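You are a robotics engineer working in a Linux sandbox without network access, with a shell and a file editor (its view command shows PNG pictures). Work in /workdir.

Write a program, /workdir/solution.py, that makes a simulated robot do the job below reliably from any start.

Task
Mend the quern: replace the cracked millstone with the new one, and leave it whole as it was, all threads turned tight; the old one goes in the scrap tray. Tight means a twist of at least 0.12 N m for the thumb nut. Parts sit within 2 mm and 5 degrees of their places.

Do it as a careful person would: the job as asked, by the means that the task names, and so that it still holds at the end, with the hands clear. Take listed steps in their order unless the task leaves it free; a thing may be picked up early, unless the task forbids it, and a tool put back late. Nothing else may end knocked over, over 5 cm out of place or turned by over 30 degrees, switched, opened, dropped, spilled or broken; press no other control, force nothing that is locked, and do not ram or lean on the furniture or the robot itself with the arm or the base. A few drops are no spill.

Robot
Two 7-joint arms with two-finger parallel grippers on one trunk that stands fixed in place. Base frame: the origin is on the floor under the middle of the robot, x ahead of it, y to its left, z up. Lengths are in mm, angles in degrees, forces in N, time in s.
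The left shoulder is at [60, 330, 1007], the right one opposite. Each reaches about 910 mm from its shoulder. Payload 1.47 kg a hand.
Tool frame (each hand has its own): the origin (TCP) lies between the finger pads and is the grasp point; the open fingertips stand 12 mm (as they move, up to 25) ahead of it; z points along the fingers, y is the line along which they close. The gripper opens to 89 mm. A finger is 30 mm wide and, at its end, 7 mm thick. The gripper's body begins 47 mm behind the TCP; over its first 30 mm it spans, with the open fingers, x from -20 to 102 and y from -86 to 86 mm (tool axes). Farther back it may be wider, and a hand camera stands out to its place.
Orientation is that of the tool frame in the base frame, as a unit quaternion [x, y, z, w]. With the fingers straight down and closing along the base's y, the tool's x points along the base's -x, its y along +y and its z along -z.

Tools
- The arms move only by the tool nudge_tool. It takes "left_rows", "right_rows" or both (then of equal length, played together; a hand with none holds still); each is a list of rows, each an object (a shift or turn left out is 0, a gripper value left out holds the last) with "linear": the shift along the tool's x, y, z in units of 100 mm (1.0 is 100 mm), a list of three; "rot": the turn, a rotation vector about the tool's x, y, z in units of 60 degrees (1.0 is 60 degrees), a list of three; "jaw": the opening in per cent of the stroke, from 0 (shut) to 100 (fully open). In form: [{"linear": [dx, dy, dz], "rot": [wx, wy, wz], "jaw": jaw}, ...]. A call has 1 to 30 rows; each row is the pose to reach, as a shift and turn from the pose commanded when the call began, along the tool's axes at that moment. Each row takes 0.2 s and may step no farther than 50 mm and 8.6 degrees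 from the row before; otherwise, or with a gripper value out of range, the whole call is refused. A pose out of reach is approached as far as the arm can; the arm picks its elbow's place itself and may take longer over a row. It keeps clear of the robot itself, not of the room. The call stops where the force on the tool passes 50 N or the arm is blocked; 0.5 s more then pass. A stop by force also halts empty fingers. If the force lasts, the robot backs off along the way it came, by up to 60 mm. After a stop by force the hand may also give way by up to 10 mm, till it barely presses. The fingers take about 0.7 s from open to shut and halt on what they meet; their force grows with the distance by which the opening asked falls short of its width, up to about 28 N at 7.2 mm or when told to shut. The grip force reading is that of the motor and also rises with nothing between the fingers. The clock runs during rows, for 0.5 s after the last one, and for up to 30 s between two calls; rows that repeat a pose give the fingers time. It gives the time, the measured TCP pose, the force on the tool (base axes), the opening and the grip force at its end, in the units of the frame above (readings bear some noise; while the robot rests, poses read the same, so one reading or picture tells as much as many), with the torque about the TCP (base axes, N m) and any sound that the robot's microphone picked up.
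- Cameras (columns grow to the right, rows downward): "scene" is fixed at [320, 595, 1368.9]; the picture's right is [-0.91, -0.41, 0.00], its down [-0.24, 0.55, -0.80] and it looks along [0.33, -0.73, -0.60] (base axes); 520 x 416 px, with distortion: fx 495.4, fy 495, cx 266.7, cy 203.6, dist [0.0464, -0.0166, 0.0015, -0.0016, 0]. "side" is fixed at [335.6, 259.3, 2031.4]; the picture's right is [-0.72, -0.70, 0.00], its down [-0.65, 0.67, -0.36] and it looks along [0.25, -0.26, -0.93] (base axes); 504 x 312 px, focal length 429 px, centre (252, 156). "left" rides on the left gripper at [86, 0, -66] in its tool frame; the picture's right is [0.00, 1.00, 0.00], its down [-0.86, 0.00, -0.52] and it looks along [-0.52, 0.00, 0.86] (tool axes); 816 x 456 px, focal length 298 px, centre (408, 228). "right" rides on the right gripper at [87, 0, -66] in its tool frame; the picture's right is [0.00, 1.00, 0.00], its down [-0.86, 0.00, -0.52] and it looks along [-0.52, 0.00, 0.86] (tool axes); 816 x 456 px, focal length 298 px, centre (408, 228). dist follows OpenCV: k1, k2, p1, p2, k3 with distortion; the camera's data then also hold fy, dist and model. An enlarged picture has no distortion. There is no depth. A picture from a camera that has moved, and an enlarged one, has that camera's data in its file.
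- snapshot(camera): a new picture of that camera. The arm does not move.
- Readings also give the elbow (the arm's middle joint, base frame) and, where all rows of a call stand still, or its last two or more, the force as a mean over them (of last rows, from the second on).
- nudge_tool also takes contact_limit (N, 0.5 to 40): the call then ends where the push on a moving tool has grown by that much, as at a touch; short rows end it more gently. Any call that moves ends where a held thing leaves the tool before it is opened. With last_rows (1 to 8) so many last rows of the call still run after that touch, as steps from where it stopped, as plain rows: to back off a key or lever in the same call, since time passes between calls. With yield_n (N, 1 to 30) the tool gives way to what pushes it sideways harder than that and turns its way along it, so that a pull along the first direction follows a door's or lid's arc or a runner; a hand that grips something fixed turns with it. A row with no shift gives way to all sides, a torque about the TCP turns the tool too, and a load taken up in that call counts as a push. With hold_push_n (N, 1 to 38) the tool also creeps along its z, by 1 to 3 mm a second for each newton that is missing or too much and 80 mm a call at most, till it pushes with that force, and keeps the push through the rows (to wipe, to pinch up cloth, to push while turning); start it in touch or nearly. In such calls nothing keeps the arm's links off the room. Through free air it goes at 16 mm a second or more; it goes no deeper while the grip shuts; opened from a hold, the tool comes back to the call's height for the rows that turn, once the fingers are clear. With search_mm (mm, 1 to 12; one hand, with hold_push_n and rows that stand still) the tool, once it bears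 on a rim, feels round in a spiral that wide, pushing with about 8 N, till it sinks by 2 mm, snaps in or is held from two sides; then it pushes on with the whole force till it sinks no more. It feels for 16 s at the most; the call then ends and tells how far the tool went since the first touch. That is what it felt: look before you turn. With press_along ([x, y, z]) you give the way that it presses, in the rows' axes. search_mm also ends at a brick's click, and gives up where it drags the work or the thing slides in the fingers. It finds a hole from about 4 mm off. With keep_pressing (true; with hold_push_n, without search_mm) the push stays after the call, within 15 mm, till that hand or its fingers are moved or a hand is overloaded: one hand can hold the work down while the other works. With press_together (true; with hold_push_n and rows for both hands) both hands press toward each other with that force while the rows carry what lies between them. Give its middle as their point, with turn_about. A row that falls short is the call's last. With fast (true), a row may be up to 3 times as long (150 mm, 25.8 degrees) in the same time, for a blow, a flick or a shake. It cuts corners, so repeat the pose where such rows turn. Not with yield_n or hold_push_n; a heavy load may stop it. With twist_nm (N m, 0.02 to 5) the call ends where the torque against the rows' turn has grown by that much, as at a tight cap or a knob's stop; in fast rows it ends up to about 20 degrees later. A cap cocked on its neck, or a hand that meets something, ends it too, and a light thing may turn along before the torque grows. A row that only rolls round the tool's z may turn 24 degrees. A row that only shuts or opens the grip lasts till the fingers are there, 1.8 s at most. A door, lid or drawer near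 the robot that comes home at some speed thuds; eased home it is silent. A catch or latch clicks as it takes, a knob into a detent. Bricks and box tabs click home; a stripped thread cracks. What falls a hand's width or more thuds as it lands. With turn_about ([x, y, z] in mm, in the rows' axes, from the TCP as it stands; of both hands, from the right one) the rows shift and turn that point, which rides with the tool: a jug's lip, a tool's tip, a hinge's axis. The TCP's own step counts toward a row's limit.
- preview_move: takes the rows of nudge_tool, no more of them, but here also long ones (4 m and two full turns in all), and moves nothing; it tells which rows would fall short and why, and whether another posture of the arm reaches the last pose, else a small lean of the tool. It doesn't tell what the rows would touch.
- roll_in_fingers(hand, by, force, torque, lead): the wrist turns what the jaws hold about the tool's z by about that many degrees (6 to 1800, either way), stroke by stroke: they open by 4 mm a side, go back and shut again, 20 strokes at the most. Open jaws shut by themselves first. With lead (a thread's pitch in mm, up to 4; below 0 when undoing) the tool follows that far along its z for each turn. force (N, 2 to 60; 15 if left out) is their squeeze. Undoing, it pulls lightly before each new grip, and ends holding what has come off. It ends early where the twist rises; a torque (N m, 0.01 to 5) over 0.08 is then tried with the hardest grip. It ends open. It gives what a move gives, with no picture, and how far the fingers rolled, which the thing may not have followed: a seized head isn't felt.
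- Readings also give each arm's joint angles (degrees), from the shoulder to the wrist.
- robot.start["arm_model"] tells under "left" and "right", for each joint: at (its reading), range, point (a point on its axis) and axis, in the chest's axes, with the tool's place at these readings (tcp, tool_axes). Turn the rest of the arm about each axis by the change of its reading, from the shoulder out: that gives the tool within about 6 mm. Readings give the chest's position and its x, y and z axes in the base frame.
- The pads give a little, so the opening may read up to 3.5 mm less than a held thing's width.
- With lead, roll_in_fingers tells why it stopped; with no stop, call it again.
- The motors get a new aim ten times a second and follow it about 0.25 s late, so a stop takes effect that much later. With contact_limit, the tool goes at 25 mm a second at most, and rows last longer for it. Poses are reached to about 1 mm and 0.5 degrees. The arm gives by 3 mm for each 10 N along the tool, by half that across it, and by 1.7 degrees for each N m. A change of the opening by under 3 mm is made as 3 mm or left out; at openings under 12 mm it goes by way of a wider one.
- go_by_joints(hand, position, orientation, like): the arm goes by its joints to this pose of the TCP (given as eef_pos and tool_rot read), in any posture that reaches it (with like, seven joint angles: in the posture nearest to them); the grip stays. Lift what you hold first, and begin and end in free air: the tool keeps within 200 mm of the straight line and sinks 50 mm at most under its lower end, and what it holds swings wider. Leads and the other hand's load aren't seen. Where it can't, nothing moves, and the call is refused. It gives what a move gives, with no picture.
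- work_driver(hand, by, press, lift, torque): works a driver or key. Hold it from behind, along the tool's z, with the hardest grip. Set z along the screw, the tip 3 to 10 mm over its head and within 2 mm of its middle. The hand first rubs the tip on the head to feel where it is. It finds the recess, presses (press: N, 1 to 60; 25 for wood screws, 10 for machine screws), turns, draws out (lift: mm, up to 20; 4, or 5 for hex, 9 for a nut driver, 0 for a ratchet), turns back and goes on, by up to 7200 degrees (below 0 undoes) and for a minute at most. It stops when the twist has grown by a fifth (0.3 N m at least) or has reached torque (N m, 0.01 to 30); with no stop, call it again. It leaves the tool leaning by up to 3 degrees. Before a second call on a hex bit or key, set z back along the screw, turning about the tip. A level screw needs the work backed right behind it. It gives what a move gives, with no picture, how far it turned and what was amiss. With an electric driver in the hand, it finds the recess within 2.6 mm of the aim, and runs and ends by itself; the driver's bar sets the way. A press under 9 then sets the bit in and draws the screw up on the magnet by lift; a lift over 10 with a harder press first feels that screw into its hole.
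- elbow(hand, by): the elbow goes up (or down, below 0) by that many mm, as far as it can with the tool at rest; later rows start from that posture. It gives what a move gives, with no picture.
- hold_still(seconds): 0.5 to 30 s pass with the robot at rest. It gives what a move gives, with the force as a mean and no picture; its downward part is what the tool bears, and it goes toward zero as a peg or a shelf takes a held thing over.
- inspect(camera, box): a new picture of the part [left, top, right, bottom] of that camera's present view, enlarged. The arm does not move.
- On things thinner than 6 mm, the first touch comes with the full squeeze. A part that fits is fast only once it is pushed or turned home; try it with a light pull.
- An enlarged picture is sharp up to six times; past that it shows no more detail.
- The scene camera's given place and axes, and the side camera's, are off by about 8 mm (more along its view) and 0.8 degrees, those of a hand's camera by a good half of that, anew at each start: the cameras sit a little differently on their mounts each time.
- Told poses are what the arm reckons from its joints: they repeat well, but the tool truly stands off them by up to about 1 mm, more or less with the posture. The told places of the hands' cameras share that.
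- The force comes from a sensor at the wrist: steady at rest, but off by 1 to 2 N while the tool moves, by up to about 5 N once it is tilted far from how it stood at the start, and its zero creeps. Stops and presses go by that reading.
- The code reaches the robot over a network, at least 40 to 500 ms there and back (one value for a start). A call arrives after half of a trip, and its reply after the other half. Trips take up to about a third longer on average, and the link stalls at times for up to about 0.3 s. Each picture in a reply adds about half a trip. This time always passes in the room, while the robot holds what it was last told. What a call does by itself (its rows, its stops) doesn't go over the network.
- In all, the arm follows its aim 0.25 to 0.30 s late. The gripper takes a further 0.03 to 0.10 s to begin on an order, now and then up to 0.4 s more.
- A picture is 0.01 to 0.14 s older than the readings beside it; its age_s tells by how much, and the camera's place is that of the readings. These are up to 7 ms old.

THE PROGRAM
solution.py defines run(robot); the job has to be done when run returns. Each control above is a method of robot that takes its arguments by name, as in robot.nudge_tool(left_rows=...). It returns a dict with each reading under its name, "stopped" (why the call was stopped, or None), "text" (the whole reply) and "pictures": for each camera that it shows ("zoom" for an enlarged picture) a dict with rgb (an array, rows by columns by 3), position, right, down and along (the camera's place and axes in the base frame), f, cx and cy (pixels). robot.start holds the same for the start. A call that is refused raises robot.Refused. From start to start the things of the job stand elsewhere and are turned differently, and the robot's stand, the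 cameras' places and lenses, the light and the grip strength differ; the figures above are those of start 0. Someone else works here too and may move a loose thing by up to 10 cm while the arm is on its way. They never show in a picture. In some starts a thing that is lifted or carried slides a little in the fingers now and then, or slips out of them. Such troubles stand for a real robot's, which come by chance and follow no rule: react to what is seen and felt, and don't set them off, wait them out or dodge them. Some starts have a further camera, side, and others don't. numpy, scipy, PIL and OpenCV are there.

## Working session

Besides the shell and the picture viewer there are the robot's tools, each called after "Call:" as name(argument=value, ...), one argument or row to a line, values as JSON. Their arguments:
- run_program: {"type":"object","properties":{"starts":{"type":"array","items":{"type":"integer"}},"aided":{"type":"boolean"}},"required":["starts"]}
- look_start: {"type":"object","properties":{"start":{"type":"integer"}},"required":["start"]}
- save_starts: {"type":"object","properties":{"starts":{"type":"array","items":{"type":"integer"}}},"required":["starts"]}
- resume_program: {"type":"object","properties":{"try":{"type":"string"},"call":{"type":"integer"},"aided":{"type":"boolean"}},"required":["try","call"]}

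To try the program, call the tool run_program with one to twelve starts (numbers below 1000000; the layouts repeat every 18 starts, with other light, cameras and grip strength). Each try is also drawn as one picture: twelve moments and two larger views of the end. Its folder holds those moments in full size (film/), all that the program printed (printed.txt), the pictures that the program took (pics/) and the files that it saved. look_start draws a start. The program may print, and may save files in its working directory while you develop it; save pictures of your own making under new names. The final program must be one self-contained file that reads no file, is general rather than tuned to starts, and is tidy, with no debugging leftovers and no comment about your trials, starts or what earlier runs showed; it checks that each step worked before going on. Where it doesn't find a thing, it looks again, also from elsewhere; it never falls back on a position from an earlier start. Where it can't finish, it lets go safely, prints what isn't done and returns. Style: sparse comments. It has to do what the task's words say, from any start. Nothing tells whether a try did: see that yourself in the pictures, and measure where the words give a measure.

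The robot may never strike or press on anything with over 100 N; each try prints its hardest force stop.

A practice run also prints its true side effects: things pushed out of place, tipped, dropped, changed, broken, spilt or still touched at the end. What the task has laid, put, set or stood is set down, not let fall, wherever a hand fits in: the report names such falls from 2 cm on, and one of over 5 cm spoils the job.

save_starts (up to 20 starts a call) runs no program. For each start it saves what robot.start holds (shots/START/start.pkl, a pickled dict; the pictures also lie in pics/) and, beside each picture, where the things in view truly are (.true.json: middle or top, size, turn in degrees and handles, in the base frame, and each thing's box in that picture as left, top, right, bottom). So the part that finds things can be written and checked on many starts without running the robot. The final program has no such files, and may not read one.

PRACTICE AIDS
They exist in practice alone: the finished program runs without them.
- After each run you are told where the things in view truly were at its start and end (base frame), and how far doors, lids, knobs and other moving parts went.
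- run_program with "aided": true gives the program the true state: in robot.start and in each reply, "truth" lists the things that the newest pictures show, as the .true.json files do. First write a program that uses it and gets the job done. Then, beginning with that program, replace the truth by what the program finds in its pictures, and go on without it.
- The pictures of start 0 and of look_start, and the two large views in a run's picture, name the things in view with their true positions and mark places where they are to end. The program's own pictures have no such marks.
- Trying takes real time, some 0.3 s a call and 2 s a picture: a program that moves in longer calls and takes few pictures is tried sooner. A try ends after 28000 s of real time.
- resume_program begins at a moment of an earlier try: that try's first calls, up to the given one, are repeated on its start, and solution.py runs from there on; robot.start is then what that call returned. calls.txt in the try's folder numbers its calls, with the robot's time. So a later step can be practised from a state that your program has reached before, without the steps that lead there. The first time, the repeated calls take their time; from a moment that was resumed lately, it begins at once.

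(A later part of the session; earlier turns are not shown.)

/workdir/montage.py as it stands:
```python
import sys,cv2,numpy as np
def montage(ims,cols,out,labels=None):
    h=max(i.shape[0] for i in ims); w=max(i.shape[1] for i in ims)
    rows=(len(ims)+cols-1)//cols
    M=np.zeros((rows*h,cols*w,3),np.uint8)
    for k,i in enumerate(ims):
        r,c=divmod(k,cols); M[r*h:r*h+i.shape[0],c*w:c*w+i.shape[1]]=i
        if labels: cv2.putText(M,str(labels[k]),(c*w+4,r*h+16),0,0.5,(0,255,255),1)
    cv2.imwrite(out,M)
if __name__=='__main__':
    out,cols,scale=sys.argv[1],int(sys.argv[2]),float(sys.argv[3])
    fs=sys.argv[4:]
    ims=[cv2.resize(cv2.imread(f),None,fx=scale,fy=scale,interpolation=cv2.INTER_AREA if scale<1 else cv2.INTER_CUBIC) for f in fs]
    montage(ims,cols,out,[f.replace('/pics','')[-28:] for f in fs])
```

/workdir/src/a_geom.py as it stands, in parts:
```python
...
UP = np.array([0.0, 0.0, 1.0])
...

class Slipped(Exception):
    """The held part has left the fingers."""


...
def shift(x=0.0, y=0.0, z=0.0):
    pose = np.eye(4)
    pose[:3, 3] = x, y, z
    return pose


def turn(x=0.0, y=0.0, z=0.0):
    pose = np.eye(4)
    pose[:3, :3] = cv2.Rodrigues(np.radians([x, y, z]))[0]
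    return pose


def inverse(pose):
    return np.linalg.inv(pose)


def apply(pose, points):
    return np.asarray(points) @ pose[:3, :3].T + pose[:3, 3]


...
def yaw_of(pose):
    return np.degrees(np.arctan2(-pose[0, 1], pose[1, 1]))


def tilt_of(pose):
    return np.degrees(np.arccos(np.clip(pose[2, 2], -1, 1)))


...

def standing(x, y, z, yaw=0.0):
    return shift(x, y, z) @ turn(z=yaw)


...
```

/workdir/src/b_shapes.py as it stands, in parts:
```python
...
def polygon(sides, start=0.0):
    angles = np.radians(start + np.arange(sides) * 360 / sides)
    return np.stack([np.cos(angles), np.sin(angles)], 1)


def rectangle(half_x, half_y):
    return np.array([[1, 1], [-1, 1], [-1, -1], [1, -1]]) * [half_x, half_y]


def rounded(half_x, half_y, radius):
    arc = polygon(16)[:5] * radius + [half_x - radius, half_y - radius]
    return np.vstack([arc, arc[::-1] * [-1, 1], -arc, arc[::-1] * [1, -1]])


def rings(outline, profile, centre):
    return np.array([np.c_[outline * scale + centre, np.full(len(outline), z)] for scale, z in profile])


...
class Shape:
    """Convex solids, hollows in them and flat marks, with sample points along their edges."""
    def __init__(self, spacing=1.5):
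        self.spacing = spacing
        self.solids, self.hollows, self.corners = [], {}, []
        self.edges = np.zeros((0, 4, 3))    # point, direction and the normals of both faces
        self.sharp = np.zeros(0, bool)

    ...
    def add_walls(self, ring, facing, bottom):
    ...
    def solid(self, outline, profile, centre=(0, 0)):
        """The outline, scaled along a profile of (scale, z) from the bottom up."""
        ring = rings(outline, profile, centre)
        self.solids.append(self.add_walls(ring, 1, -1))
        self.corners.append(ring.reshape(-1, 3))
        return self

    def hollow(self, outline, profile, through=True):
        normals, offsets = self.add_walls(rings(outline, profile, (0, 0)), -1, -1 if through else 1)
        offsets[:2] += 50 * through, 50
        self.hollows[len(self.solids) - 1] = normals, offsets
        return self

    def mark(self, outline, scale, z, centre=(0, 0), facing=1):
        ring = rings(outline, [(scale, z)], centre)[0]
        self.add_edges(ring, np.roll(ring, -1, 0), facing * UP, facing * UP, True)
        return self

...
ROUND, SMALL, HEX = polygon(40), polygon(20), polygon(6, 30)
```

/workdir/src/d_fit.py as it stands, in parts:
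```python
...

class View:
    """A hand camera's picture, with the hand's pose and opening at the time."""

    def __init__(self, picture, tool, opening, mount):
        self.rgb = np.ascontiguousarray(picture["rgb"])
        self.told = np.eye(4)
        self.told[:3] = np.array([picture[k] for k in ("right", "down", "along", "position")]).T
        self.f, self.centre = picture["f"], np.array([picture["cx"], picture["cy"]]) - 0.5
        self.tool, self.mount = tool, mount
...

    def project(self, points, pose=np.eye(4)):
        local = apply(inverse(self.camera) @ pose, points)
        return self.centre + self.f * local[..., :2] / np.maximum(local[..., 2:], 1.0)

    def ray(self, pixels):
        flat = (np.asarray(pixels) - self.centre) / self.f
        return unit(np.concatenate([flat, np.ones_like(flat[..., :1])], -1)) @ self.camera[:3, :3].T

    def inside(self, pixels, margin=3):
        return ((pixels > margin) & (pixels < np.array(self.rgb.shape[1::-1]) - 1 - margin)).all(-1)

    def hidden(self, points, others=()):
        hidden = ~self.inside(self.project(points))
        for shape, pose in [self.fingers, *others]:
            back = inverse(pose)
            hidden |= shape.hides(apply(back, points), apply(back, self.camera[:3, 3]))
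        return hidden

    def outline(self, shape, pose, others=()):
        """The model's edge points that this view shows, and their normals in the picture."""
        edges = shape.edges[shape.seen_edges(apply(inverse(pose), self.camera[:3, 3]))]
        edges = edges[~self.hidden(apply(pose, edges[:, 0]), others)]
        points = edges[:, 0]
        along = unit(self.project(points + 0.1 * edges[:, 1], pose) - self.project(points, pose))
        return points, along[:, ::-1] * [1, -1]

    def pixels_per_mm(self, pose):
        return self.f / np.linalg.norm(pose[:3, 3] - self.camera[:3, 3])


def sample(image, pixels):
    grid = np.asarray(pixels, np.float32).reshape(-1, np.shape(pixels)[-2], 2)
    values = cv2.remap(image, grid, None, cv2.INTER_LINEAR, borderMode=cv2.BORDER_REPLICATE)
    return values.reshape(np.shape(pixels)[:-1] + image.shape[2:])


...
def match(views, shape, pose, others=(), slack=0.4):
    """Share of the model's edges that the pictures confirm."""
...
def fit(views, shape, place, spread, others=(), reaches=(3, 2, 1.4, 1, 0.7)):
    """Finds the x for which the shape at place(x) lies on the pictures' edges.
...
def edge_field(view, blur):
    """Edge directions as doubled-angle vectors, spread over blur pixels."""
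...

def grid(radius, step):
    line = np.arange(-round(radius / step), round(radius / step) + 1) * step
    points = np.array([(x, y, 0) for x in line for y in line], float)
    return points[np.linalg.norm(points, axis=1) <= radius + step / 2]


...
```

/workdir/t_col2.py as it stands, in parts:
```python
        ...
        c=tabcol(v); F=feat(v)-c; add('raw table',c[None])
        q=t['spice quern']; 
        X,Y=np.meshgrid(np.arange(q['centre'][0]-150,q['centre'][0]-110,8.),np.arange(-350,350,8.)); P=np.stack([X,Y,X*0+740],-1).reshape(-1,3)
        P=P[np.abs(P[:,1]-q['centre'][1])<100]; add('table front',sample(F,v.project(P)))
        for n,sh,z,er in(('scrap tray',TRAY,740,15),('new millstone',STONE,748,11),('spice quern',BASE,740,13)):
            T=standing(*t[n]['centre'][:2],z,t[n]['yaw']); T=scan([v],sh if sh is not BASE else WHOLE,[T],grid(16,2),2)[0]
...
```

```bash
cd /workdir && python3 - <<'E'
s=open('src/a_geom.py').read()
s=s.replace('''class Slipped(Exception):
    """The held part has left the fingers."""
''','''class Again(Exception):
    """A step went wrong and has to begin anew."""
''')
s=s.replace('''def standing(x''','''def raised(pose, by):
    return shift(z=by) @ pose


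def rotation_vector(pose):
    return Rotation.from_matrix(pose[:3, :3]).as_rotvec(degrees=True)


def standing(x''')
open('src/a_geom.py','w').write(s)
s=open('src/b_shapes.py').read()
s=s.replace("self.solids, self.hollows, self.corners = [], {}, []","self.solids, self.corners, self.hollows, self.floors = [], [], {}, {}")
s=s.replace('''        normals, offsets = self.add_walls(rings(outline, profile, (0, 0)), -1, -1 if through else 1)
        offsets[:2] += 50 * through, 50
        self.hollows[len(self.solids) - 1] = normals, offsets
''','''        ring, last = rings(outline, profile, (0, 0)), len(self.solids) - 1
        normals, offsets = self.add_walls(ring, -1, -1 if through else 1)
        offsets[:2] += 50 * through, 50
        self.hollows[last] = normals, offsets
        if not through:
            self.floors[last] = ring[0]
''')
open('src/b_shapes.py','w').write(s)
E
cat > src/c_parts.py <<'E'
BED_TOP, STONE_TOP, SHOULDER, SPINDLE_TOP, NUT_TOP = 66.0, 90.0, 99.0, 109.0, 123.0
TRAY_FLOOR, BOARD_TOP, THREAD_PITCH = 4.0, 8.0, 1.25


def base_shape(shape):
    shape.solid(ROUND, [(68, 0), (68, 16), (55.7, 20)])
    shape.solid(ROUND, [(55.7, 20), (55.7, 55)]).hollow(ROUND, [(51.8, 46), (51.8, 55)], through=False)
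    shape.solid(ROUND, [(29, 46), (29, BED_TOP)]).solid(SMALL, [(5, BED_TOP), (5, SHOULDER)])
    return shape.solid(SMALL, [(4, SHOULDER), (4, SPINDLE_TOP - 1), (3, SPINDLE_TOP)])


def stone_shape(shape, z=0.0):
    shape.solid(ROUND, [(29, z), (29, z + 24)]).solid(HEX, [(10.4, z + 24), (10.4, z + 32)])
    shape.mark(SMALL, 5.4, z + 32).mark(SMALL, 5.4, z, facing=-1)
    return shape.mark(SMALL, 3.9, z + 24, (0, 21)).mark(SMALL, 3.9, z + 24, (0, -21))


def crank_shape(shape, z=0.0):
    shape.solid(ROUND, [(16.6, z), (16.6, z + 8)]).hollow(HEX, [(10.85, z), (10.85, z + 8)])
    shape.solid(rectangle(20.6, 6.6), [(1, z), (1, z + 7)], (34.6, 0))
    return shape.solid(SMALL, [(6, z + 7), (8.5, z + 13.5), (8.5, z + 38), (5, z + 42.6)], (49, 0))


def nut_shape(shape, z=0.0):
    shape.solid(SMALL, [(13, z), (13, z + 3.1), (12.3, z + 4)]).solid(SMALL, [(10, z + 4), (10, z + 11)])
    return shape.solid(polygon(12), [(14, z + 11), (14, z + 22), (12, z + 24)]).mark(SMALL, 4.2, z, facing=-1)


def tray_shape(shape):
    shape.solid(rounded(65, 60, 14), [(0.97, 0), (1, 26)])
    return shape.hollow(rounded(62, 57, 11), [(0.97, TRAY_FLOOR), (1, 26)], through=False)


WHOLE_QUERN = nut_shape(crank_shape(stone_shape(base_shape(Shape()), BED_TOP), STONE_TOP), SHOULDER)

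# Colours are ranges of log(red / green), log(blue / green) and log(green), less the table's.
TABLE = (-0.2, -0.3, -1.7), (0.05, 0.1, 0.4)
BOARD = (0.05, -0.7, -0.4), (0.35, 0.0, 0.5)
WHITE = (0.04, 0.0, -0.1), (0.2, 0.3, 0.6)
GREY = (0.06, -0.16, -0.8), (0.28, 0.2, 0.4)
DARK = (0.05, -1.2, -2.3), (2.0, 0.2, -0.6)
BROWN = (0.32, -0.75, -1.6), (0.62, -0.28, -0.3)
BRASS = (0.1, -3.0, -1.8), (0.9, -0.9, 0.5)
RED = (0.85, -0.6, -3.0), (3.0, 0.4, -0.6)


class Thing:
    """Its colour shows in a patch of this radius about the middle; it repeats every period degrees."""

    def __init__(self, name, shape, colour, middle, radius, period, seat=None, grips=()):
        self.name, self.shape, self.colour = name, shape, colour
        self.middle, self.radius, self.period = np.array(middle, float), radius, period
        self.seat, self.grips = seat, grips
        self.corners = np.vstack(shape.corners)
        self.pose = None

    @property
    def centre(self):
        return apply(self.pose, self.middle)


def fingertip(opening):
    """How far the fingertips stand ahead of the TCP."""
    return np.sqrt(55 ** 2 - (opening / 2 - 8.9) ** 2) - 30


def finger_boxes(opening):
    tip, inner = fingertip(opening), opening / 2
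    return [((-x, x), (side * (inner + near), side * (inner + far)), (tip - back, tip - front))
            for side in (-1, 1)
            for x, near, far, back, front in [(15, 0.8, 7.8, 40, 0), (15, 0.8, 12.8, 70, 18), (19, 3, 38, 90, 41)]]


def finger_shape(opening):
    shape = Shape(spacing=50)
    for x, y, z in finger_boxes(opening):
        shape.solid(rectangle(x[1] + 0.5, np.ptp(y) / 2), [(1, z[0]), (1, z[1] + 0.5)], (0, np.mean(y)))
    return shape


def hand_points(opening):
    """Points on the fingers, the gripper's body and its camera, in the tool frame."""
    body = [((-22, 22), (-50, 50), (-77, -47)), ((-38, 38), (-55, 55), (-220, -77)),
            ((-52, -30), (-20, 20), (-130, -85)), ((70, 112), (-22, 22), (-95, -54)),
            ((30, 80), (-10, 10), (-130, -75))]
    points = []
    for box in finger_boxes(opening) + body:
        lines = [np.linspace(a, b, int(abs(b - a) / (4 if box[2][1] > -20 else 8)) + 2) for a, b in box]
        block = np.stack(np.meshgrid(*lines), -1).reshape(-1, 3)
        points.append(block[((block == block.min(0)) | (block == block.max(0))).sum(1) >= 2 - (box[2][1] > -60)])
    return np.vstack(points)


E
python3 - <<'E'
s=open('/workdir/src/d_fit.py').read()
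a=s.index('class View:'); b=s.index('    def project(')
s=s[:a]+'''def camera_pose(picture):
    pose = np.eye(4)
    pose[:3] = np.array([picture[key] for key in ("right", "down", "along", "position")]).T
    return pose


class View:
    """A hand camera's picture, with the hand's pose and opening at the time."""

    def __init__(self, picture, hand):
        self.hand, self.told = hand, camera_pose(picture)
        self.f, self.centre = picture["f"], np.array([picture["cx"], picture["cy"]]) - 0.5
        self.tool = self.told @ inverse(hand.camera)
        self.fingers = finger_shape(hand.opening), self.tool
        rgb = np.ascontiguousarray(picture["rgb"], np.float32)
        self.image = cv2.GaussianBlur(np.log(rgb + 25), (0, 0), 1.0)
        red, green, blue = cv2.split(cv2.GaussianBlur(np.log(rgb + 8), (0, 0), 1.0))
        self.tints = np.dstack([red - green, blue - green, green])

    @property
    def camera(self):
        return self.told @ self.hand.mount

'''+s[b:]
a=s.index('    def ray('); b=s.index('    def inside(')
s=s[:a]+s[b:]
s=s.replace("np.array(self.rgb.shape[1::-1])","np.array(self.image.shape[1::-1])")
s=s.replace('''    def pixels_per_mm(''','''    def coloured(self, colour):
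        tints = self.tints - self.hand.table_tint
        return ((tints > colour[0]) & (tints < colour[1])).all(-1)

    def clear_of(self, others=(), margin=4):
        """The pixels that show neither the fingers nor the others."""
        mask = np.ones(self.image.shape[:2], np.uint8)
        for shape, pose in [self.fingers, *others]:
            for corners in shape.corners:
                hull = cv2.convexHull(np.clip(self.project(corners, pose), -9999, 9999).astype(np.int32))
                cv2.fillConvexPoly(mask, hull, 0)
                cv2.polylines(mask, [hull], True, 0, 2 * (20 if shape is self.fingers[0] else margin))
        mask[[0, -1]], mask[:, [0, -1]] = 0, 0
        return mask > 0

    def pixels_per_mm(''')
a=s.index('def grid(')
s=s[:a]+'''def grid(step, *radii):
    """Offsets within these radii along x, y and z."""
    lines = [np.arange(-round(radius / step), round(radius / step) + 1) * float(step) for radius in radii]
    return np.stack(np.meshgrid(*lines, indexing="ij"), -1).reshape(-1, 3)


def scan(views, shape, poses, offsets, blur, others=(), keep=1):
    """The best of the poses, each moved by the best of the offsets."""
    scores = np.zeros((len(poses), len(offsets)))
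    for view in views:
        field = edge_field(view, blur * view.pixels_per_mm(poses[0]))
        for score, pose in zip(scores, poses):
            points, normals = view.outline(shape, pose, others)
            thin = slice(None, None, len(points) // 200 + 1)
            points, (nx, ny) = apply(pose, points[thin]), normals[thin].T
            if len(points) > 10:
                pixels = view.project(points + offsets[:, None])
                seen = (sample(field, pixels) * np.c_[nx * nx - ny * ny, 2 * nx * ny]).sum(2)
                score += (seen * view.inside(pixels)).sum(1) / (len(points) + 20)
    return [shift(*offsets[scores[k].argmax()]) @ poses[k] for k in np.argsort(-scores.max(1))[:keep]]


def refine(views, shape, pose, spread, others=(), middle=np.zeros(3), axes=np.eye(4)):
    """Fits a pose; spread gives the room for shifts along the axes, tilts about them and its own spin."""
    frame = axes.copy()
    frame[:3, 3] = apply(pose, middle)
    rest = inverse(frame) @ pose
    return fit(views, shape, lambda x: frame @ shift(*x[:3]) @ turn(*x[3:5]) @ rest @ turn(z=x[5]), spread, others)


def spins(pose, period, step=10):
    return [pose @ turn(z=angle) for angle in np.arange(0, period, step)]


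def attitudes(thing, tilts):
    for tilt in tilts:
        ways = max(round(22 * np.sin(np.radians(tilt))), 1)
        for way in np.arange(ways) * 360 / ways:
            attitude = turn(z=way) @ turn(y=tilt)
            yield from spins(attitude, thing.period if tilt == 0 or thing.period == 360 else 1, 18 if tilt else 12)


def recognise(views, thing, point, others):
    """The pose of a thing whose middle is near the point, and how well that fits the views."""
    shape, best = thing.shape, (None, 0.0)
    step = np.clip(thing.radius / 10, 2.5, 4)
    for tilts in [(0,), (90, 180), (20, 40, 57, 74, 106, 123, 140, 160)][:3 if thing.grips else 1]:
        poses = [shift(*point) @ attitude @ shift(*-thing.middle) for attitude in attitudes(thing, tilts)]
        for pose in scan(views, shape, poses, grid(step, 3 * step, 3 * step, 2 * step), 0.7 * step, others, keep=5):
            pose = refine(views, shape, pose, [5, 5, 5, 10, 10, 10], others, thing.middle)
            if thing.period == 180:
                pose = scan(views, shape, spins(pose, 180, 6), grid(1, 0, 0, 0), 0.8, others)[0]
            pose = refine(views, shape, pose, [5, 5, 5, 10, 10, 10], others, thing.middle)
            best = max(best, (pose, match(views, shape, pose, others)), key=lambda entry: entry[1])
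        if best[1] > 0.58:
            break
    return best


def calibrate(views, pose, height_known):
    """Finds how the camera sits on its mount, from views of the whole quern; returns the quern's pose."""
    hand, middle = views[0].hand, shift(z=70)
    seen = []
    for view in views:
        own = scan([view], WHOLE_QUERN, [pose], grid(3, 24, 24, 9), 2)[0]
        own = scan([view], WHOLE_QUERN, spins(own, 360, 6), grid(1.5, 1.5, 1.5, 0), 1.2)[0]
        for _ in range(2):
            own = refine([view], WHOLE_QUERN, own, [5, 5, 8, 1, 1, 5], middle=middle[:3, 3])
        seen.append(inverse(view.camera) @ own @ middle)
    start = standing(*own[:2, 3], pose[2, 3], yaw_of(own))

    def misses(x):
        hand.mount = shift(*x[4:7]) @ turn(*x[7:])
        back = inverse(shift(*x[:3]) @ start @ turn(z=x[3]) @ middle)
        errors = [back @ view.camera @ local for view, local in zip(views, seen)]
        spread = [30, 30, 0.01 if height_known else 20, 20, 5, 5, 5, 0.45, 0.45, 0.45]
        return np.concatenate([x / spread] + [np.r_[e[:3, 3] / 0.6, rotation_vector(e) / 0.4] for e in errors])

    x = least_squares(misses, np.zeros(10), loss="soft_l1").x
    hand.mount = shift(*x[4:7]) @ turn(*x[7:])
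    return shift(*x[:3]) @ start @ turn(z=x[3])


'''
open('/workdir/src/d_fit.py','w').write(s)
E
cat > src/e_table.py <<'E'
# ---------------------------------------------------------------- the table

def disc(radius):
    size = int(radius)
    return (np.hypot(*np.mgrid[-size:size + 1, -size:size + 1]) <= radius).astype(np.uint8)


def flat_grid(step, centre, *radii):
    points = grid(step, *radii, 0)
    return points.reshape(2 * round(radii[0] / step) + 1, -1, 3) + [centre[0], centre[1], 0]


def table_tint(view, z):
    """The commonest colour ahead of the robot."""
    points = grid(8, 200, 450, 0) + [600, 0, z]
    tints = sample(view.tints, view.project(points[~view.hidden(points)]))
    tint = np.median(tints, 0)
    for _ in range(4):
        gaps = np.linalg.norm((tints - tint) * [1, 0.5, 0.1], axis=1)
        tint = np.median(tints[gaps <= np.quantile(gaps, 0.4)], 0)
    return tint


def patches(views, thing, centre, radii, heights, ceiling=None):
    """Points where the views agree on a patch of the thing's colour and size, best first."""
    cells = flat_grid(thing.radius / 4, centre, *radii)
    inner, ring = disc(3.7).astype(np.float32), (disc(7.5) - np.pad(disc(5.5), 2)).astype(np.float32)
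    layers = [np.dstack([view.coloured(thing.colour), ~view.coloured(TABLE), np.ones(view.image.shape[:2])])
              * view.clear_of()[..., None] for view in views]
    best, level = np.zeros((2,) + cells.shape[:2])
    for z in heights:
        total, weight = 0, 0.3
        for view, layer in zip(views, layers):
            flat = sample(layer.astype(np.float32), view.project(cells + z * UP))
            within, around = (cv2.filter2D(flat, -1, kernel / kernel.sum()) for kernel in (inner, ring))
            clutter = (0.7 * around[..., 0] + 0.3 * around[..., 1]) / (around[..., 2] + 0.02)
            total, weight = total + within[..., 0] * (1 - clutter), weight + within[..., 2]
        score = total / weight * (True if ceiling is None else z <= ceiling(cells))
        best, level = np.maximum(best, score), np.where(score > best, z, level)
    best = cv2.GaussianBlur(best, (0, 0), 1)
    peaks = np.argwhere((best == ndimage.maximum_filter(best, 11)) & (best > 0.08))
    return [cells[i, j] + level[i, j] * UP for i, j in sorted(peaks, key=lambda peak: -best[tuple(peak)])]


class Table:
    """Where the table is bare, and how high things stand on it."""
    CELL = 2.5

    def __init__(self, z):
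        self.z = z
        self.cells = flat_grid(self.CELL, (620, 0), 400, 800)
        self.bare = self.top = np.zeros(self.cells.shape[:2], bool)
        self.clutter = np.zeros(self.cells.shape[:2], np.float32)

    def chart(self, views, known):
        seen = False
        for view in views:
            clear = view.clear_of(known)
            layers = np.dstack([view.coloured(TABLE) & view.clear_of(), view.coloured(BOARD) & clear, clear])
            seen = seen | (sample(layers.astype(np.float32), view.project(self.cells + self.z * UP)) > 0.5)
        bare, board = (cv2.morphologyEx(seen[..., k].astype(np.uint8), cv2.MORPH_OPEN, disc(size))
                       for k, size in ((0, 2), (1, 6)))
        labels, count = ndimage.label(bare)
        sizes = np.bincount(labels.ravel())[1:]
        self.bare = np.isin(labels, 1 + np.flatnonzero(sizes > sizes.max() / 20))
        hull = cv2.convexHull(np.argwhere(self.bare)[:, ::-1].astype(np.int32))
        self.top = cv2.fillConvexPoly(np.zeros_like(bare), hull, 1) > 0
        nearest = ndimage.distance_transform_edt(~seen.any(-1), return_distances=False, return_indices=True)
        unknown = (seen[..., 2] & ~seen[..., 0] & (board == 0))[tuple(nearest)] & self.top
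        unknown &= self.heights(known, clutter=False) <= self.z
        depth = self.distance(cv2.morphologyEx(unknown.astype(np.uint8), cv2.MORPH_OPEN, disc(7)) > 0)
        self.clutter = np.where(depth > 0, np.minimum(70 + 1.3 * depth, 280), BOARD_TOP * (board > bare) * self.top)

    def distance(self, mask):
        return cv2.distanceTransform(mask.astype(np.uint8), cv2.DIST_L2, 5) * self.CELL

    def index(self, points):
        index = np.round((points[..., :2] - self.cells[0, 0, :2]) / self.CELL).astype(np.int32)
        return np.clip(index, 0, np.array(self.bare.shape, np.int32) - 1)

    def heights(self, known, margin=0.0, clutter=True):
        """The height of what stands in each cell or within the margin of it."""
        heights = (self.z + self.clutter * clutter).astype(np.float32)
        for shape, pose in known:
            for k, corners in enumerate(shape.corners):
                layer = np.zeros_like(heights)
                for points in [corners] + ([shape.floors[k]] if k in shape.floors else []):
                    points = apply(pose, points)
                    cv2.fillConvexPoly(layer, cv2.convexHull(self.index(points)[:, ::-1].copy()), points[:, 2].max())
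                heights = np.maximum(heights, layer)
        return cv2.dilate(heights, disc(margin / self.CELL))

    def at(self, layer, points):
        index = self.index(points)
        return layer[index[..., 0], index[..., 1]]

    def clearance(self, heights, points):
        return (points[:, 2] - self.at(heights, points)).min()


E
cat > dev.py <<'E'
import pickle,glob,json,time,sys
def load(*parts):
    g={}
    for f in sorted(glob.glob('/workdir/src/*.py')):
        if not parts or f.split('/')[-1][0] in parts: exec(compile(open(f).read(),f,'exec'),g)
    return g
G=load()
globals().update({k:v for k,v in G.items() if not k.startswith('__')})
from montage import montage
REL=np.eye(4); REL[:3]=np.array([[0,1,0],[-.8552,0,-.5182],[-.5182,0,.8552],[86,0,-66]]).T
class FH:
    def __init__(s,m=np.zeros(6),w=88.7,tint=(-.08,-.17,5.18)): s.mount=shift(*m[:3])@turn(*m[3:]); s.camera=REL; s.opening=w; s.table_tint=np.array(tint)
def mk(pic,h,T=None,w=None):
    if T is not None: h.camera=inverse(T)@camera_pose(pic)
    if w is not None: h.opening=w
    v=View(pic,h); v.rgb=np.ascontiguousarray(pic['rgb']); return v
def qT(p,q):
    T=np.eye(4); T[:3,:3]=Rotation.from_quat(q).as_matrix(); T[:3,3]=p; return T
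def pview(path,h):
    d=pickle.load(open(path,'rb')); v=mk(d['pic'],h,qT(d['p'],d['q']),d['w']); v.truth=d.get('truth'); return v
def jview(path,h,w=None):
    p=json.load(open(path+'.json')); p['rgb']=cv2.imread(path+'.png')[:,:,::-1]; return mk(p,h,None,w)
def draw(view,items,others=(),scale=1,im=None):
    im=cv2.resize(view.rgb[:,:,::-1],None,fx=scale,fy=scale,interpolation=cv2.INTER_CUBIC) if im is None else im
    for shape,pose in items:
        pts,n=view.outline(shape,pose,others)
        for u in view.project(pts,pose): cv2.circle(im,tuple(np.round(((u+.5)*scale-.5)*16).astype(int)),14,(255,255,0),-1,cv2.LINE_AA,4)
    return im
def ps(T): return '(%.1f %.1f %.1f yaw %.1f tilt %.1f)'%(*T[:3,3],yaw_of(T),tilt_of(T)) if T is not None else 'None'
def ms(h): return np.r_[h.mount[:3,3],rotation_vector(h.mount)].round(2)
SHOTS=list(range(18))+list(range(100,118))
def start_views(s):
    d=pickle.load(open(f'/workdir/shots/{s}/start.pkl','rb')); vs=[]
    for c in('left','right'):
        h=FH(); v=mk(d['pictures'][c],h,qT(d[c+'_eef_pos'],d[c+'_tool_rot']),d[c+'_gripper_width']); h.table_tint=table_tint(v,740); vs.append(v)
    t={}
    for k in(s%18,s):
        for c in('scene','left','right'): t.update({x['name']:x for x in json.load(open(f'/workdir/shots/{k}/pics/000_{c}.true.json'))['things']})
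    return vs,t
def things():
    return dict(quern=Thing("quern", base_shape(Shape()), DARK, (0, 0, 40), 66, 1),tray=Thing("scrap tray", tray_shape(Shape(3)), WHITE, (0, 0, 15), 62, 180),
      new=Thing("new stone", stone_shape(Shape()), GREY, (0, 0, 15), 30, 180, BED_TOP, [1]),old=Thing("old stone", stone_shape(Shape()), BROWN, (0, 0, 15), 30, 180, BED_TOP, [1]),
      crank=Thing("crank", crank_shape(Shape()), RED, (3, 0, 4), 17, 360, STONE_TOP, [1]),nut=Thing("nut", nut_shape(Shape(1)), BRASS, (0, 0, 13), 16, 30, SHOULDER, [1]))
E
cat > t_find.py <<'E'
from dev import *
TH=things(); ims=[]
for s in SHOTS:
    vs,t=start_views(s); t0=time.time()
    line='%3d'%s
    for k,n,hs in(('quern','spice quern',np.arange(640,940,12)),('tray','scrap tray',[755]),('new','new millstone',[755,765,775])):
        P=patches(vs,TH[k],(600,0),(300,600),hs); tr=np.array(t[n]['centre'])
        i=[j for j,p in enumerate(P) if np.linalg.norm((p-tr)[:2])<35]
        line+=' | %s rank %s of %d %s'%(k,i[:1],len(P),(P[i[0]]-tr).round() if i else '')
    print(line,'%.1fs'%(time.time()-t0))
E
python3 t_find.py
```

```text
  0 | quern rank [0] of 12 [ -2.   9. -34.] | tray rank [0] of 5 [ 8. -2.  2.] | new rank [0] of 32 [-10.   1.  11.] 0.3s
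  1 | quern rank [0] of 12 [ 10.  -4. -34.] | tray rank [0] of 5 [ 4. -4.  2.] | new rank [18] of 31 [-6. -2. -9.] 0.3s
  2 | quern rank [0] of 8 [ 14.   1. -46.] | tray rank [0] of 4 [ 8. -4.  2.] | new rank [0] of 29 [-4.  0. 11.] 0.3s
  3 | quern rank [1] of 10 [ 17.   0. -46.] | tray rank [0] of 5 [ 2. -4.  2.] | new rank [9] of 27 [ 5. -2. 11.] 0.3s
  4 | quern rank [0] of 11 [  2.  12. -46.] | tray rank [0] of 5 [3. 1. 2.] | new rank [9] of 31 [-2. 12.  1.] 0.3s
  5 | quern rank [0] of 9 [ 22.  -3. -70.] | tray rank [0] of 4 [  8. -10.   2.] | new rank [0] of 31 [ 8.  0. -9.] 0.3s
  6 | quern rank [0] of 10 [  1.   0. -22.] | tray rank [0] of 6 [13. 15.  2.] | new rank [8] of 22 [12.  6. 11.] 0.3s
  7 | quern rank [0] of 14 [  8.  -4. -58.] | tray rank [0] of 8 [ -2. -10.   2.] | new rank [0] of 32 [-6.  2.  1.] 0.3s
  8 | quern rank [0] of 13 [ -2.   4. -46.] | tray rank [0] of 6 [ -8. -12.   2.] | new rank [15] of 30 [-2. -8.  1.] 0.3s
  9 | quern rank [0] of 14 [  4.   8. -46.] | tray rank [0] of 5 [  4. -12.   2.] | new rank [0] of 29 [ 6.  9. 11.] 0.3s
 10 | quern rank [0] of 13 [  9.   1. -34.] | tray rank [0] of 7 [ 6. -7.  2.] | new rank [0] of 27 [ 7.  0. -9.] 0.3s
 11 | quern rank [0] of 12 [  6.  -1. -34.] | tray rank [0] of 6 [  9. -12.   2.] | new rank [1] of 33 [-2.  3. 11.] 0.3s
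 12 | quern rank [0] of 13 [  8.  -4. -46.] | tray rank [0] of 5 [10. -2.  2.] | new rank [0] of 34 [-0. -5. 11.] 0.3s
 13 | quern rank [0] of 13 [ 11.   8. -34.] | tray rank [0] of 4 [  8. -14.   2.] | new rank [0] of 22 [14.  5.  1.] 0.3s
 14 | quern rank [0] of 10 [ -2.   4. -22.] | tray rank [0] of 4 [ 2. -8.  2.] | new rank [9] of 27 [15. -6.  1.] 0.3s
 15 | quern rank [0] of 13 [  0.   4. -46.] | tray rank [0] of 7 [ 5. -8.  2.] | new rank [2] of 27 [-1. -2. 11.] 0.3s
 16 | quern rank [0] of 14 [ 15.  10. -58.] | tray rank [0] of 8 [-4. -3.  2.] | new rank [10] of 38 [3. 4. 1.] 0.3s
 17 | quern rank [0] of 13 [ 22.   3. -70.] | tray rank [0] of 3 [ 1. -4.  2.] | new rank [11] of 31 [10. -0.  1.] 0.3s
100 | quern rank [0] of 15 [  9.   1. -46.] | tray rank [0] of 7 [ 6. -7.  2.] | new rank [0] of 28 [-8. -7.  1.] 0.3s
101 | quern rank [0] of 12 [  6.  -1. -46.] | tray rank [0] of 5 [-6.  3.  2.] | new rank [0] of 36 [-10.  -4.  11.] 0.3s
102 | quern rank [0] of 12 [  8.  -4. -34.] | tray rank [0] of 4 [ 10. -18.   2.] | new rank [0] of 41 [14. 10. -9.] 0.3s
103 | quern rank [0] of 10 [ 11.   8. -46.] | tray rank [0] of 5 [  8. -14.   2.] | new rank [0] of 29 [14. 12. -9.] 0.3s
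104 | quern rank [0] of 10 [ -2.   4. -34.] | tray rank [0] of 4 [ 2. -8.  2.] | new rank [] of 25  0.3s
105 | quern rank [0] of 11 [  0.   4. -34.] | tray rank [0] of 8 [  5. -24.   2.] | new rank [0] of 31 [-1. -2.  1.] 0.3s
106 | quern rank [0] of 13 [ 15.  -6. -46.] | tray rank [0] of 7 [12. -3.  2.] | new rank [1] of 29 [-4.  4. 11.] 0.3s
107 | quern rank [0] of 9 [-10.   3.   2.] | tray rank [0] of 5 [ 1. -4.  2.] | new rank [6] of 35 [10.  7.  1.] 0.3s
108 | quern rank [0] of 14 [ -2.   9. -34.] | tray rank [0] of 3 [ 8. -2.  2.] | new rank [1] of 32 [-10.  -6.  11.] 0.3s
109 | quern rank [0] of 12 [ 10.  -4. -34.] | tray rank [0] of 5 [ 4. -4.  2.] | new rank [14] of 38 [-6. -2. -9.] 0.4s
110 | quern rank [0] of 10 [ 14.   1. -46.] | tray rank [0] of 5 [ 8. -4.  2.] | new rank [0] of 32 [4. 0. 1.] 0.3s
111 | quern rank [0] of 11 [ 17.   0. -58.] | tray rank [0] of 6 [ 2. -4.  2.] | new rank [11] of 32 [  5. -10.   1.] 0.3s
112 | quern rank [0] of 12 [  2.  -4. -46.] | tray rank [0] of 5 [3. 1. 2.] | new rank [0] of 32 [-2.  5.  1.] 0.3s
113 | quern rank [0] of 11 [ 22.  -3. -58.] | tray rank [0] of 5 [  8. -10.   2.] | new rank [0] of 36 [ 8.  0. -9.] 0.3s
114 | quern rank [0] of 15 [ 18.   0. -58.] | tray rank [0] of 4 [-2. -0.  2.] | new rank [0] of 30 [ 4. -1.  1.] 0.3s
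115 | quern rank [0] of 11 [  8.  -4. -46.] | tray rank [0] of 8 [ -2. -10.   2.] | new rank [0] of 32 [ 2. -5. 11.] 0.3s
116 | quern rank [0] of 15 [ 14.   4. -70.] | tray rank [0] of 7 [8. 4. 2.] | new rank [1] of 29 [6. 0. 1.] 0.3s
117 | quern rank [0] of 13 [  4.   8. -34.] | tray rank [0] of 6 [  4. -12.   2.] | new rank [0] of 25 [6. 9. 1.] 0.3s
```

```bash
cd /workdir && python3 - <<'E'
s=open('src/c_parts.py').read()
a=s.index('# Colours are'); b=s.index('class Thing:')
s=s[:a]+'''# r, b and g are log(red / green), log(blue / green) and log(green), less those of the table.
COLOURS = {
    "table": lambda r, b, g: (r < 0.05) & (abs(b + 0.1) < 0.2) & (g > -1.7),
    "board": lambda r, b, g: (abs(r - 0.2) < 0.15) & (b - g / 2 < -0.08) & (b > -0.8),
    "grey": lambda r, b, g: (abs(r - 0.17) < 0.11) & (b - g / 2 > -0.08) & (g > -0.9),
    "white": lambda r, b, g: (abs(r - 0.12) < 0.08) & (b - g / 2 > -0.08) & (g > -0.3) & (b > -0.03),
    "dark": lambda r, b, g: (r > 0.05) & (abs(g + 1.45) < 0.85),
    "brown": lambda r, b, g: (abs(r - 0.47) < 0.15) & (abs(b + 0.52) < 0.24) & (abs(g + 0.95) < 0.65),
    "brass": lambda r, b, g: (abs(r - 0.5) < 0.4) & (b < -0.9),
    "red": lambda r, b, g: (r > 0.85) & (b > -0.6),
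}


'''+s[b:]
open('src/c_parts.py','w').write(s)
s=open('src/d_fit.py').read()
s=s.replace('''        tints = self.tints - self.hand.table_tint
        return ((tints > colour[0]) & (tints < colour[1])).all(-1)
''','''        return COLOURS[colour](*np.moveaxis(self.tints - self.hand.table_tint, -1, 0))
''')
open('src/d_fit.py','w').write(s)
s=open('src/e_table.py').read()
s=s.replace('~view.coloured(TABLE), np.ones(view.image.shape[:2])])\n              * view.clear_of()','~(view.coloured("table") | view.coloured("board")),\n                         np.ones(view.image.shape[:2])]) * view.clear_of()')
s=s.replace('coloured(TABLE)','coloured("table")').replace('coloured(BOARD)','coloured("board")')
s=s.replace('''def table_tint(view, z):
    """The commonest colour ahead of the robot."""
    points = grid(8, 200, 450, 0) + [600, 0, z]
''','''def table_height(views):
    """The level at which two views show the same pattern."""
    cells, levels, costs = flat_grid(6, (650, 0), 300, 700), np.arange(600, 900, 4.0), []
    layers = [np.dstack([view.tints, view.clear_of()]).astype(np.float32) for view in views]
    for z in levels:
        first, second = (sample(layer, view.project(cells + z * UP)) for view, layer in zip(views, layers))
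        gaps = (first - second)[(first[..., 3] > 0.99) & (second[..., 3] > 0.99), :3]
        costs.append(np.minimum(np.abs(gaps - np.median(gaps, 0)) @ [1, 0.5, 0], 0.1).mean())
    return levels[np.argmin(ndimage.gaussian_filter1d(costs, 1.5) - ndimage.gaussian_filter1d(costs, 15))]


def table_tint(view, z):
    """The commonest colour ahead of the robot."""
    points = grid(8, 200, 450, 0) + [600, 0, z]
''')
open('src/e_table.py','w').write(s)
s=open('dev.py').read()
for k in('DARK','WHITE','GREY','BROWN','RED','BRASS'): s=s.replace(k,'"%s"'%k.lower())
open('dev.py','w').write(s)
E
cat > t_find.py <<'E'
from dev import *
TH=things(); ims=[]
for s in SHOTS:
    vs,t=start_views(s); t0=time.time()
    z=table_height(vs); line='%3d z %d'%(s,z)
    for k,n,hs in(('quern','spice quern',[z+25]),('tray','scrap tray',[z+15]),('new','new millstone',z+np.array([15,25,35]))):
        P=patches(vs,TH[k],(600,0),(300,600),hs); tr=np.array(t[n]['centre'])
        i=[j for j,p in enumerate(P) if np.linalg.norm((p-tr)[:2])<35]
        line+=' | %s %s/%d %s'%(k,i[:1],len(P),(P[i[0]]-tr)[:2].round() if i else '')
    print(line)
E
python3 t_find.py
```

```text
  0 z 756 | quern [0]/9 [-18.   9.] | tray [0]/5 [-7. 13.] | new [0]/30 [-18.  -6.]
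  1 z 748 | quern [0]/10 [-6. -4.] | tray [0]/4 [ 4. -4.] | new [0]/30 [-6. -9.]
  2 z 752 | quern [0]/10 [-2.  1.] | tray [0]/5 [ 8. 12.] | new [0]/31 [-4.  0.]
  3 z 756 | quern [0]/7 [-16.   0.] | tray [0]/6 [-14.  12.] | new [0]/29 [-2. -2.]
  4 z 752 | quern [0]/10 [-14.  12.] | tray [0]/6 [-12.   1.] | new [0]/30 [-9.  5.]
  5 z 744 | quern [0]/9 [-12.  -3.] | tray [0]/5 [ -7. -10.] | new [0]/34 [1. 0.]
  6 z 756 | quern [0]/7 [1. 0.] | tray [0]/6 [13. -0.] | new [0]/24 [-4. -1.]
  7 z 752 | quern [0]/10 [-9. -4.] | tray [0]/9 [ -2. -10.] | new [0]/32 [-6. -5.]
  8 z 760 | quern [0]/8 [-19.   4.] | tray [0]/7 [-24.   4.] | new [0]/31 [-10.  -8.]
  9 z 756 | quern [0]/10 [-13.   8.] | tray [0]/6 [4. 4.] | new [0]/31 [-2.  2.]
 10 z 768 | quern [0]/9 [-8.  1.] | tray [0]/6 [-26.   8.] | new [0]/27 [-16.  -7.]
 11 z 772 | quern [0]/9 [-11.  -1.] | tray [0]/9 [-6.  3.] | new [0]/32 [-17. -12.]
 12 z 760 | quern [0]/11 [-8. -4.] | tray [0]/6 [-21.  -2.] | new [0]/29 [ -8. -12.]
 13 z 760 | quern [0]/9 [-6.  8.] | tray [0]/6 [-8.  2.] | new [0]/28 [-0. -2.]
 14 z 748 | quern [0]/10 [-2.  4.] | tray [0]/7 [ 2. -8.] | new [0]/33 [0. 2.]
 15 z 760 | quern [0]/8 [-16.   4.] | tray [0]/7 [-10.   7.] | new [0]/32 [-8. -9.]
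 16 z 752 | quern [0]/9 [-2. 10.] | tray [0]/9 [-4. 12.] | new [0]/33 [-4.  4.]
 17 z 744 | quern [0]/11 [-10.   3.] | tray [0]/6 [-14.  -4.] | new [0]/32 [-4. -0.]
100 z 760 | quern [0]/9 [-8.  1.] | tray [0]/8 [-10.   8.] | new [0]/27 [-16.  -7.]
101 z 752 | quern [0]/9 [-11.  -1.] | tray [0]/9 [-6. 18.] | new [0]/31 [-10.  -4.]
102 z 756 | quern [0]/10 [-8. -4.] | tray [0]/4 [-6. -2.] | new [0]/28 [-0.  2.]
103 z 740 | quern [0]/10 [-6.  8.] | tray [0]/5 [  8. -14.] | new [0]/30 [7. 5.]
104 z 760 | quern [0]/9 [-18.   4.] | tray [0]/5 [-14.   7.] | new [0]/29 [-15.  -6.]
105 z 760 | quern [0]/9 [-16.   4.] | tray [0]/9 [-10.  -8.] | new [0]/30 [-8. -9.]
106 z 756 | quern [0]/9 [-2. 10.] | tray [0]/9 [-4. 12.] | new [0]/31 [-12.  -4.]
107 z 748 | quern [0]/9 [-10.   3.] | tray [0]/6 [ 1. -4.] | new [0]/32 [-4. -0.]
108 z 764 | quern [0]/9 [-18.   9.] | tray [0]/5 [-7. 13.] | new [0]/30 [-18. -14.]
109 z 740 | quern [0]/10 [10. -4.] | tray [0]/4 [ 4. -4.] | new [0]/35 [ 2. -2.]
110 z 752 | quern [0]/9 [-2.  1.] | tray [0]/5 [-8. -4.] | new [0]/32 [-4. -7.]
111 z 748 | quern [0]/7 [-16.   0.] | tray [0]/5 [ 2. -4.] | new [0]/38 [-2. -2.]
112 z 752 | quern [0]/9 [-14.  12.] | tray [0]/6 [-12.   1.] | new [0]/28 [-2. -2.]
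113 z 724 | quern [0]/11 [22. -3.] | tray [0]/6 [ 24. -10.] | new [0]/33 [24. 15.]
114 z 744 | quern [0]/9 [-16.   0.] | tray [0]/9 [-2. -0.] | new [0]/30 [-4. -1.]
115 z 752 | quern [0]/10 [-9. -4.] | tray [0]/9 [ -2. -10.] | new [0]/30 [-6. -5.]
116 z 756 | quern [0]/10 [-2.  4.] | tray [0]/8 [-8.  4.] | new [0]/31 [-10.  -8.]
117 z 752 | quern [0]/9 [-13.   8.] | tray [0]/10 [4. 4.] | new [0]/28 [-2.  2.]
```

```bash
cd /workdir && python3 - <<'E'
s=open('src/d_fit.py').read()
a=s.index('def calibrate(')
s=s[:a]+'''def sight_quern(view, pose):
    """The whole quern's pose as one view shows it, from a rough guess."""
    pose = scan([view], WHOLE_QUERN, [standing(*pose[:3, 3], yaw_of(pose))], grid(4, 40, 40, 28), 2.5)[0]
    pose = refine([view], WHOLE_QUERN, pose, [5, 5, 8, 0.1, 0.1, 0.1])
    pose = scan([view], WHOLE_QUERN, spins(pose, 360, 5), grid(1.5, 3, 3, 3), 1.2)[0]
    for _ in range(2):
        pose = refine([view], WHOLE_QUERN, pose, [5, 5, 8, 1, 1, 5], middle=70 * UP)
    return pose


def calibrate(hand, sightings, z=None):
    """Finds the camera's true place on the hand from (told camera, quern seen from it); returns the quern."""
    middle = shift(z=70)
    first = sightings[0][0] @ sightings[0][1]
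    first = standing(*first[:2, 3], z or first[2, 3], yaw_of(first))
    spread = [30, 30, 0.01 if z else 30, 20, 5, 5, 5, 0.45, 0.45, 0.45]

    def solution(x):
        return shift(*x[:3]) @ first @ turn(z=x[3]), shift(*x[4:7]) @ turn(*x[7:])

    def misses(x):
        quern, mount = solution(x)
        errors = [inverse(quern @ middle) @ told @ mount @ seen @ middle for told, seen in sightings]
        return np.concatenate([x / spread] + [np.r_[e[:3, 3] / 0.6, rotation_vector(e) / 0.4] for e in errors])

    quern, hand.mount = solution(least_squares(misses, np.zeros(10), loss="soft_l1").x)
    return quern


'''
open('src/d_fit.py','w').write(s)
s=open('src/e_table.py').read()
s=s.replace('"""The level at which two views show the same pattern."""','"""The level at which two views show the same pattern; the things on the table raise it a little."""')
s=s.replace("gaussian_filter1d(costs, 15))]","gaussian_filter1d(costs, 15))] - 10")
open('src/e_table.py','w').write(s)
E
cat > t_cal.py <<'E'
from dev import *
for s,q in((1,(573,54)),(2,(685,-100))):
  for d in([20,-15,25],[-22,10,-22]):
    h=FH(); vs=[pview(f'runs/006_start{s}/{k}.pkl',h) for k in('survey0','cal0','cal1','cal2','cal3')]
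    T=standing(q[0]+d[0],q[1]+d[1],740+d[2]); S=[]; t0=time.time()
    for v in vs:
        T=sight_quern(v,T); S.append((v.told,inverse(v.camera)@T)); print('  ',ps(T),round(match([v],WHOLE_QUERN,T),2))
    for z in(None,740):
        T=calibrate(h,S,z); print(s,ps(T),ms(h),[round(match([v],WHOLE_QUERN,T),2) for v in vs],time.time()-t0)
E
python3 t_cal.py
```

```text
   (577.3 53.2 733.2 yaw -68.4 tilt 0.3) 0.7
   (576.7 52.6 733.6 yaw -69.3 tilt 0.0) 0.65
   (571.8 50.9 733.5 yaw -68.9 tilt 0.2) 0.68
   (570.4 56.0 733.4 yaw -69.1 tilt 0.2) 0.7
   (575.0 57.6 733.4 yaw -69.2 tilt 0.1) 0.69
1 (573.4 54.2 733.3 yaw -69.0 tilt 0.0) [ 0.18 -3.48 -1.84 -0.05  0.05  0.  ] [0.71, 0.64, 0.65, 0.66, 0.68] 10.048933267593384
1 (573.4 54.2 740.0 yaw -69.0 tilt 0.0) [ 0.17 -0.07 -7.55 -0.06  0.05  0.  ] [0.71, 0.64, 0.66, 0.66, 0.67] 10.194266557693481
   (577.3 53.2 733.2 yaw -68.4 tilt 0.3) 0.71
   (576.7 52.6 733.6 yaw -69.3 tilt 0.0) 0.65
   (571.8 50.9 733.5 yaw -68.9 tilt 0.2) 0.68
   (570.4 56.0 733.4 yaw -69.1 tilt 0.2) 0.7
   (575.0 57.6 733.4 yaw -69.2 tilt 0.1) 0.69
1 (573.4 54.2 733.3 yaw -69.0 tilt 0.0) [ 0.19 -3.48 -1.84 -0.05  0.05  0.  ] [0.71, 0.64, 0.65, 0.66, 0.68] 9.717054843902588
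1 (573.4 54.2 740.0 yaw -69.0 tilt 0.0) [ 0.17 -0.07 -7.55 -0.06  0.05  0.  ] [0.71, 0.64, 0.66, 0.66, 0.67] 9.860568761825562
   (685.9 -99.2 745.5 yaw -69.4 tilt 0.3) 0.68
   (685.8 -100.3 745.7 yaw -68.4 tilt 0.5) 0.66
   (683.3 -99.6 745.5 yaw -67.9 tilt 0.5) 0.66
   (684.5 -97.4 745.5 yaw -68.1 tilt 0.3) 0.67
   (686.4 -98.5 745.8 yaw -68.2 tilt 0.4) 0.68
2 (685.0 -99.1 745.9 yaw -68.4 tilt 0.0) [ 2.6  -1.56 -1.06 -0.17 -0.33 -0.01] [0.68, 0.63, 0.58, 0.63, 0.62] 10.01629114151001
2 (685.0 -99.1 740.0 yaw -68.4 tilt 0.0) [ 2.63 -4.61  4.02 -0.16 -0.34 -0.  ] [0.68, 0.63, 0.58, 0.63, 0.63] 10.17109227180481
   (685.9 -99.2 745.5 yaw -69.4 tilt 0.3) 0.68
   (685.8 -100.3 745.7 yaw -68.4 tilt 0.5) 0.66
   (683.3 -99.6 745.5 yaw -67.9 tilt 0.5) 0.66
   (684.5 -97.4 745.5 yaw -68.1 tilt 0.3) 0.67
   (686.4 -98.5 745.8 yaw -68.2 tilt 0.4) 0.68
2 (685.0 -99.1 745.9 yaw -68.4 tilt 0.0) [ 2.6  -1.56 -1.06 -0.17 -0.33 -0.01] [0.68, 0.63, 0.58, 0.63, 0.62] 10.129783153533936
2 (685.0 -99.1 740.0 yaw -68.4 tilt 0.0) [ 2.63 -4.61  4.01 -0.16 -0.34 -0.  ] [0.67, 0.63, 0.58, 0.63, 0.63] 10.287168979644775
```

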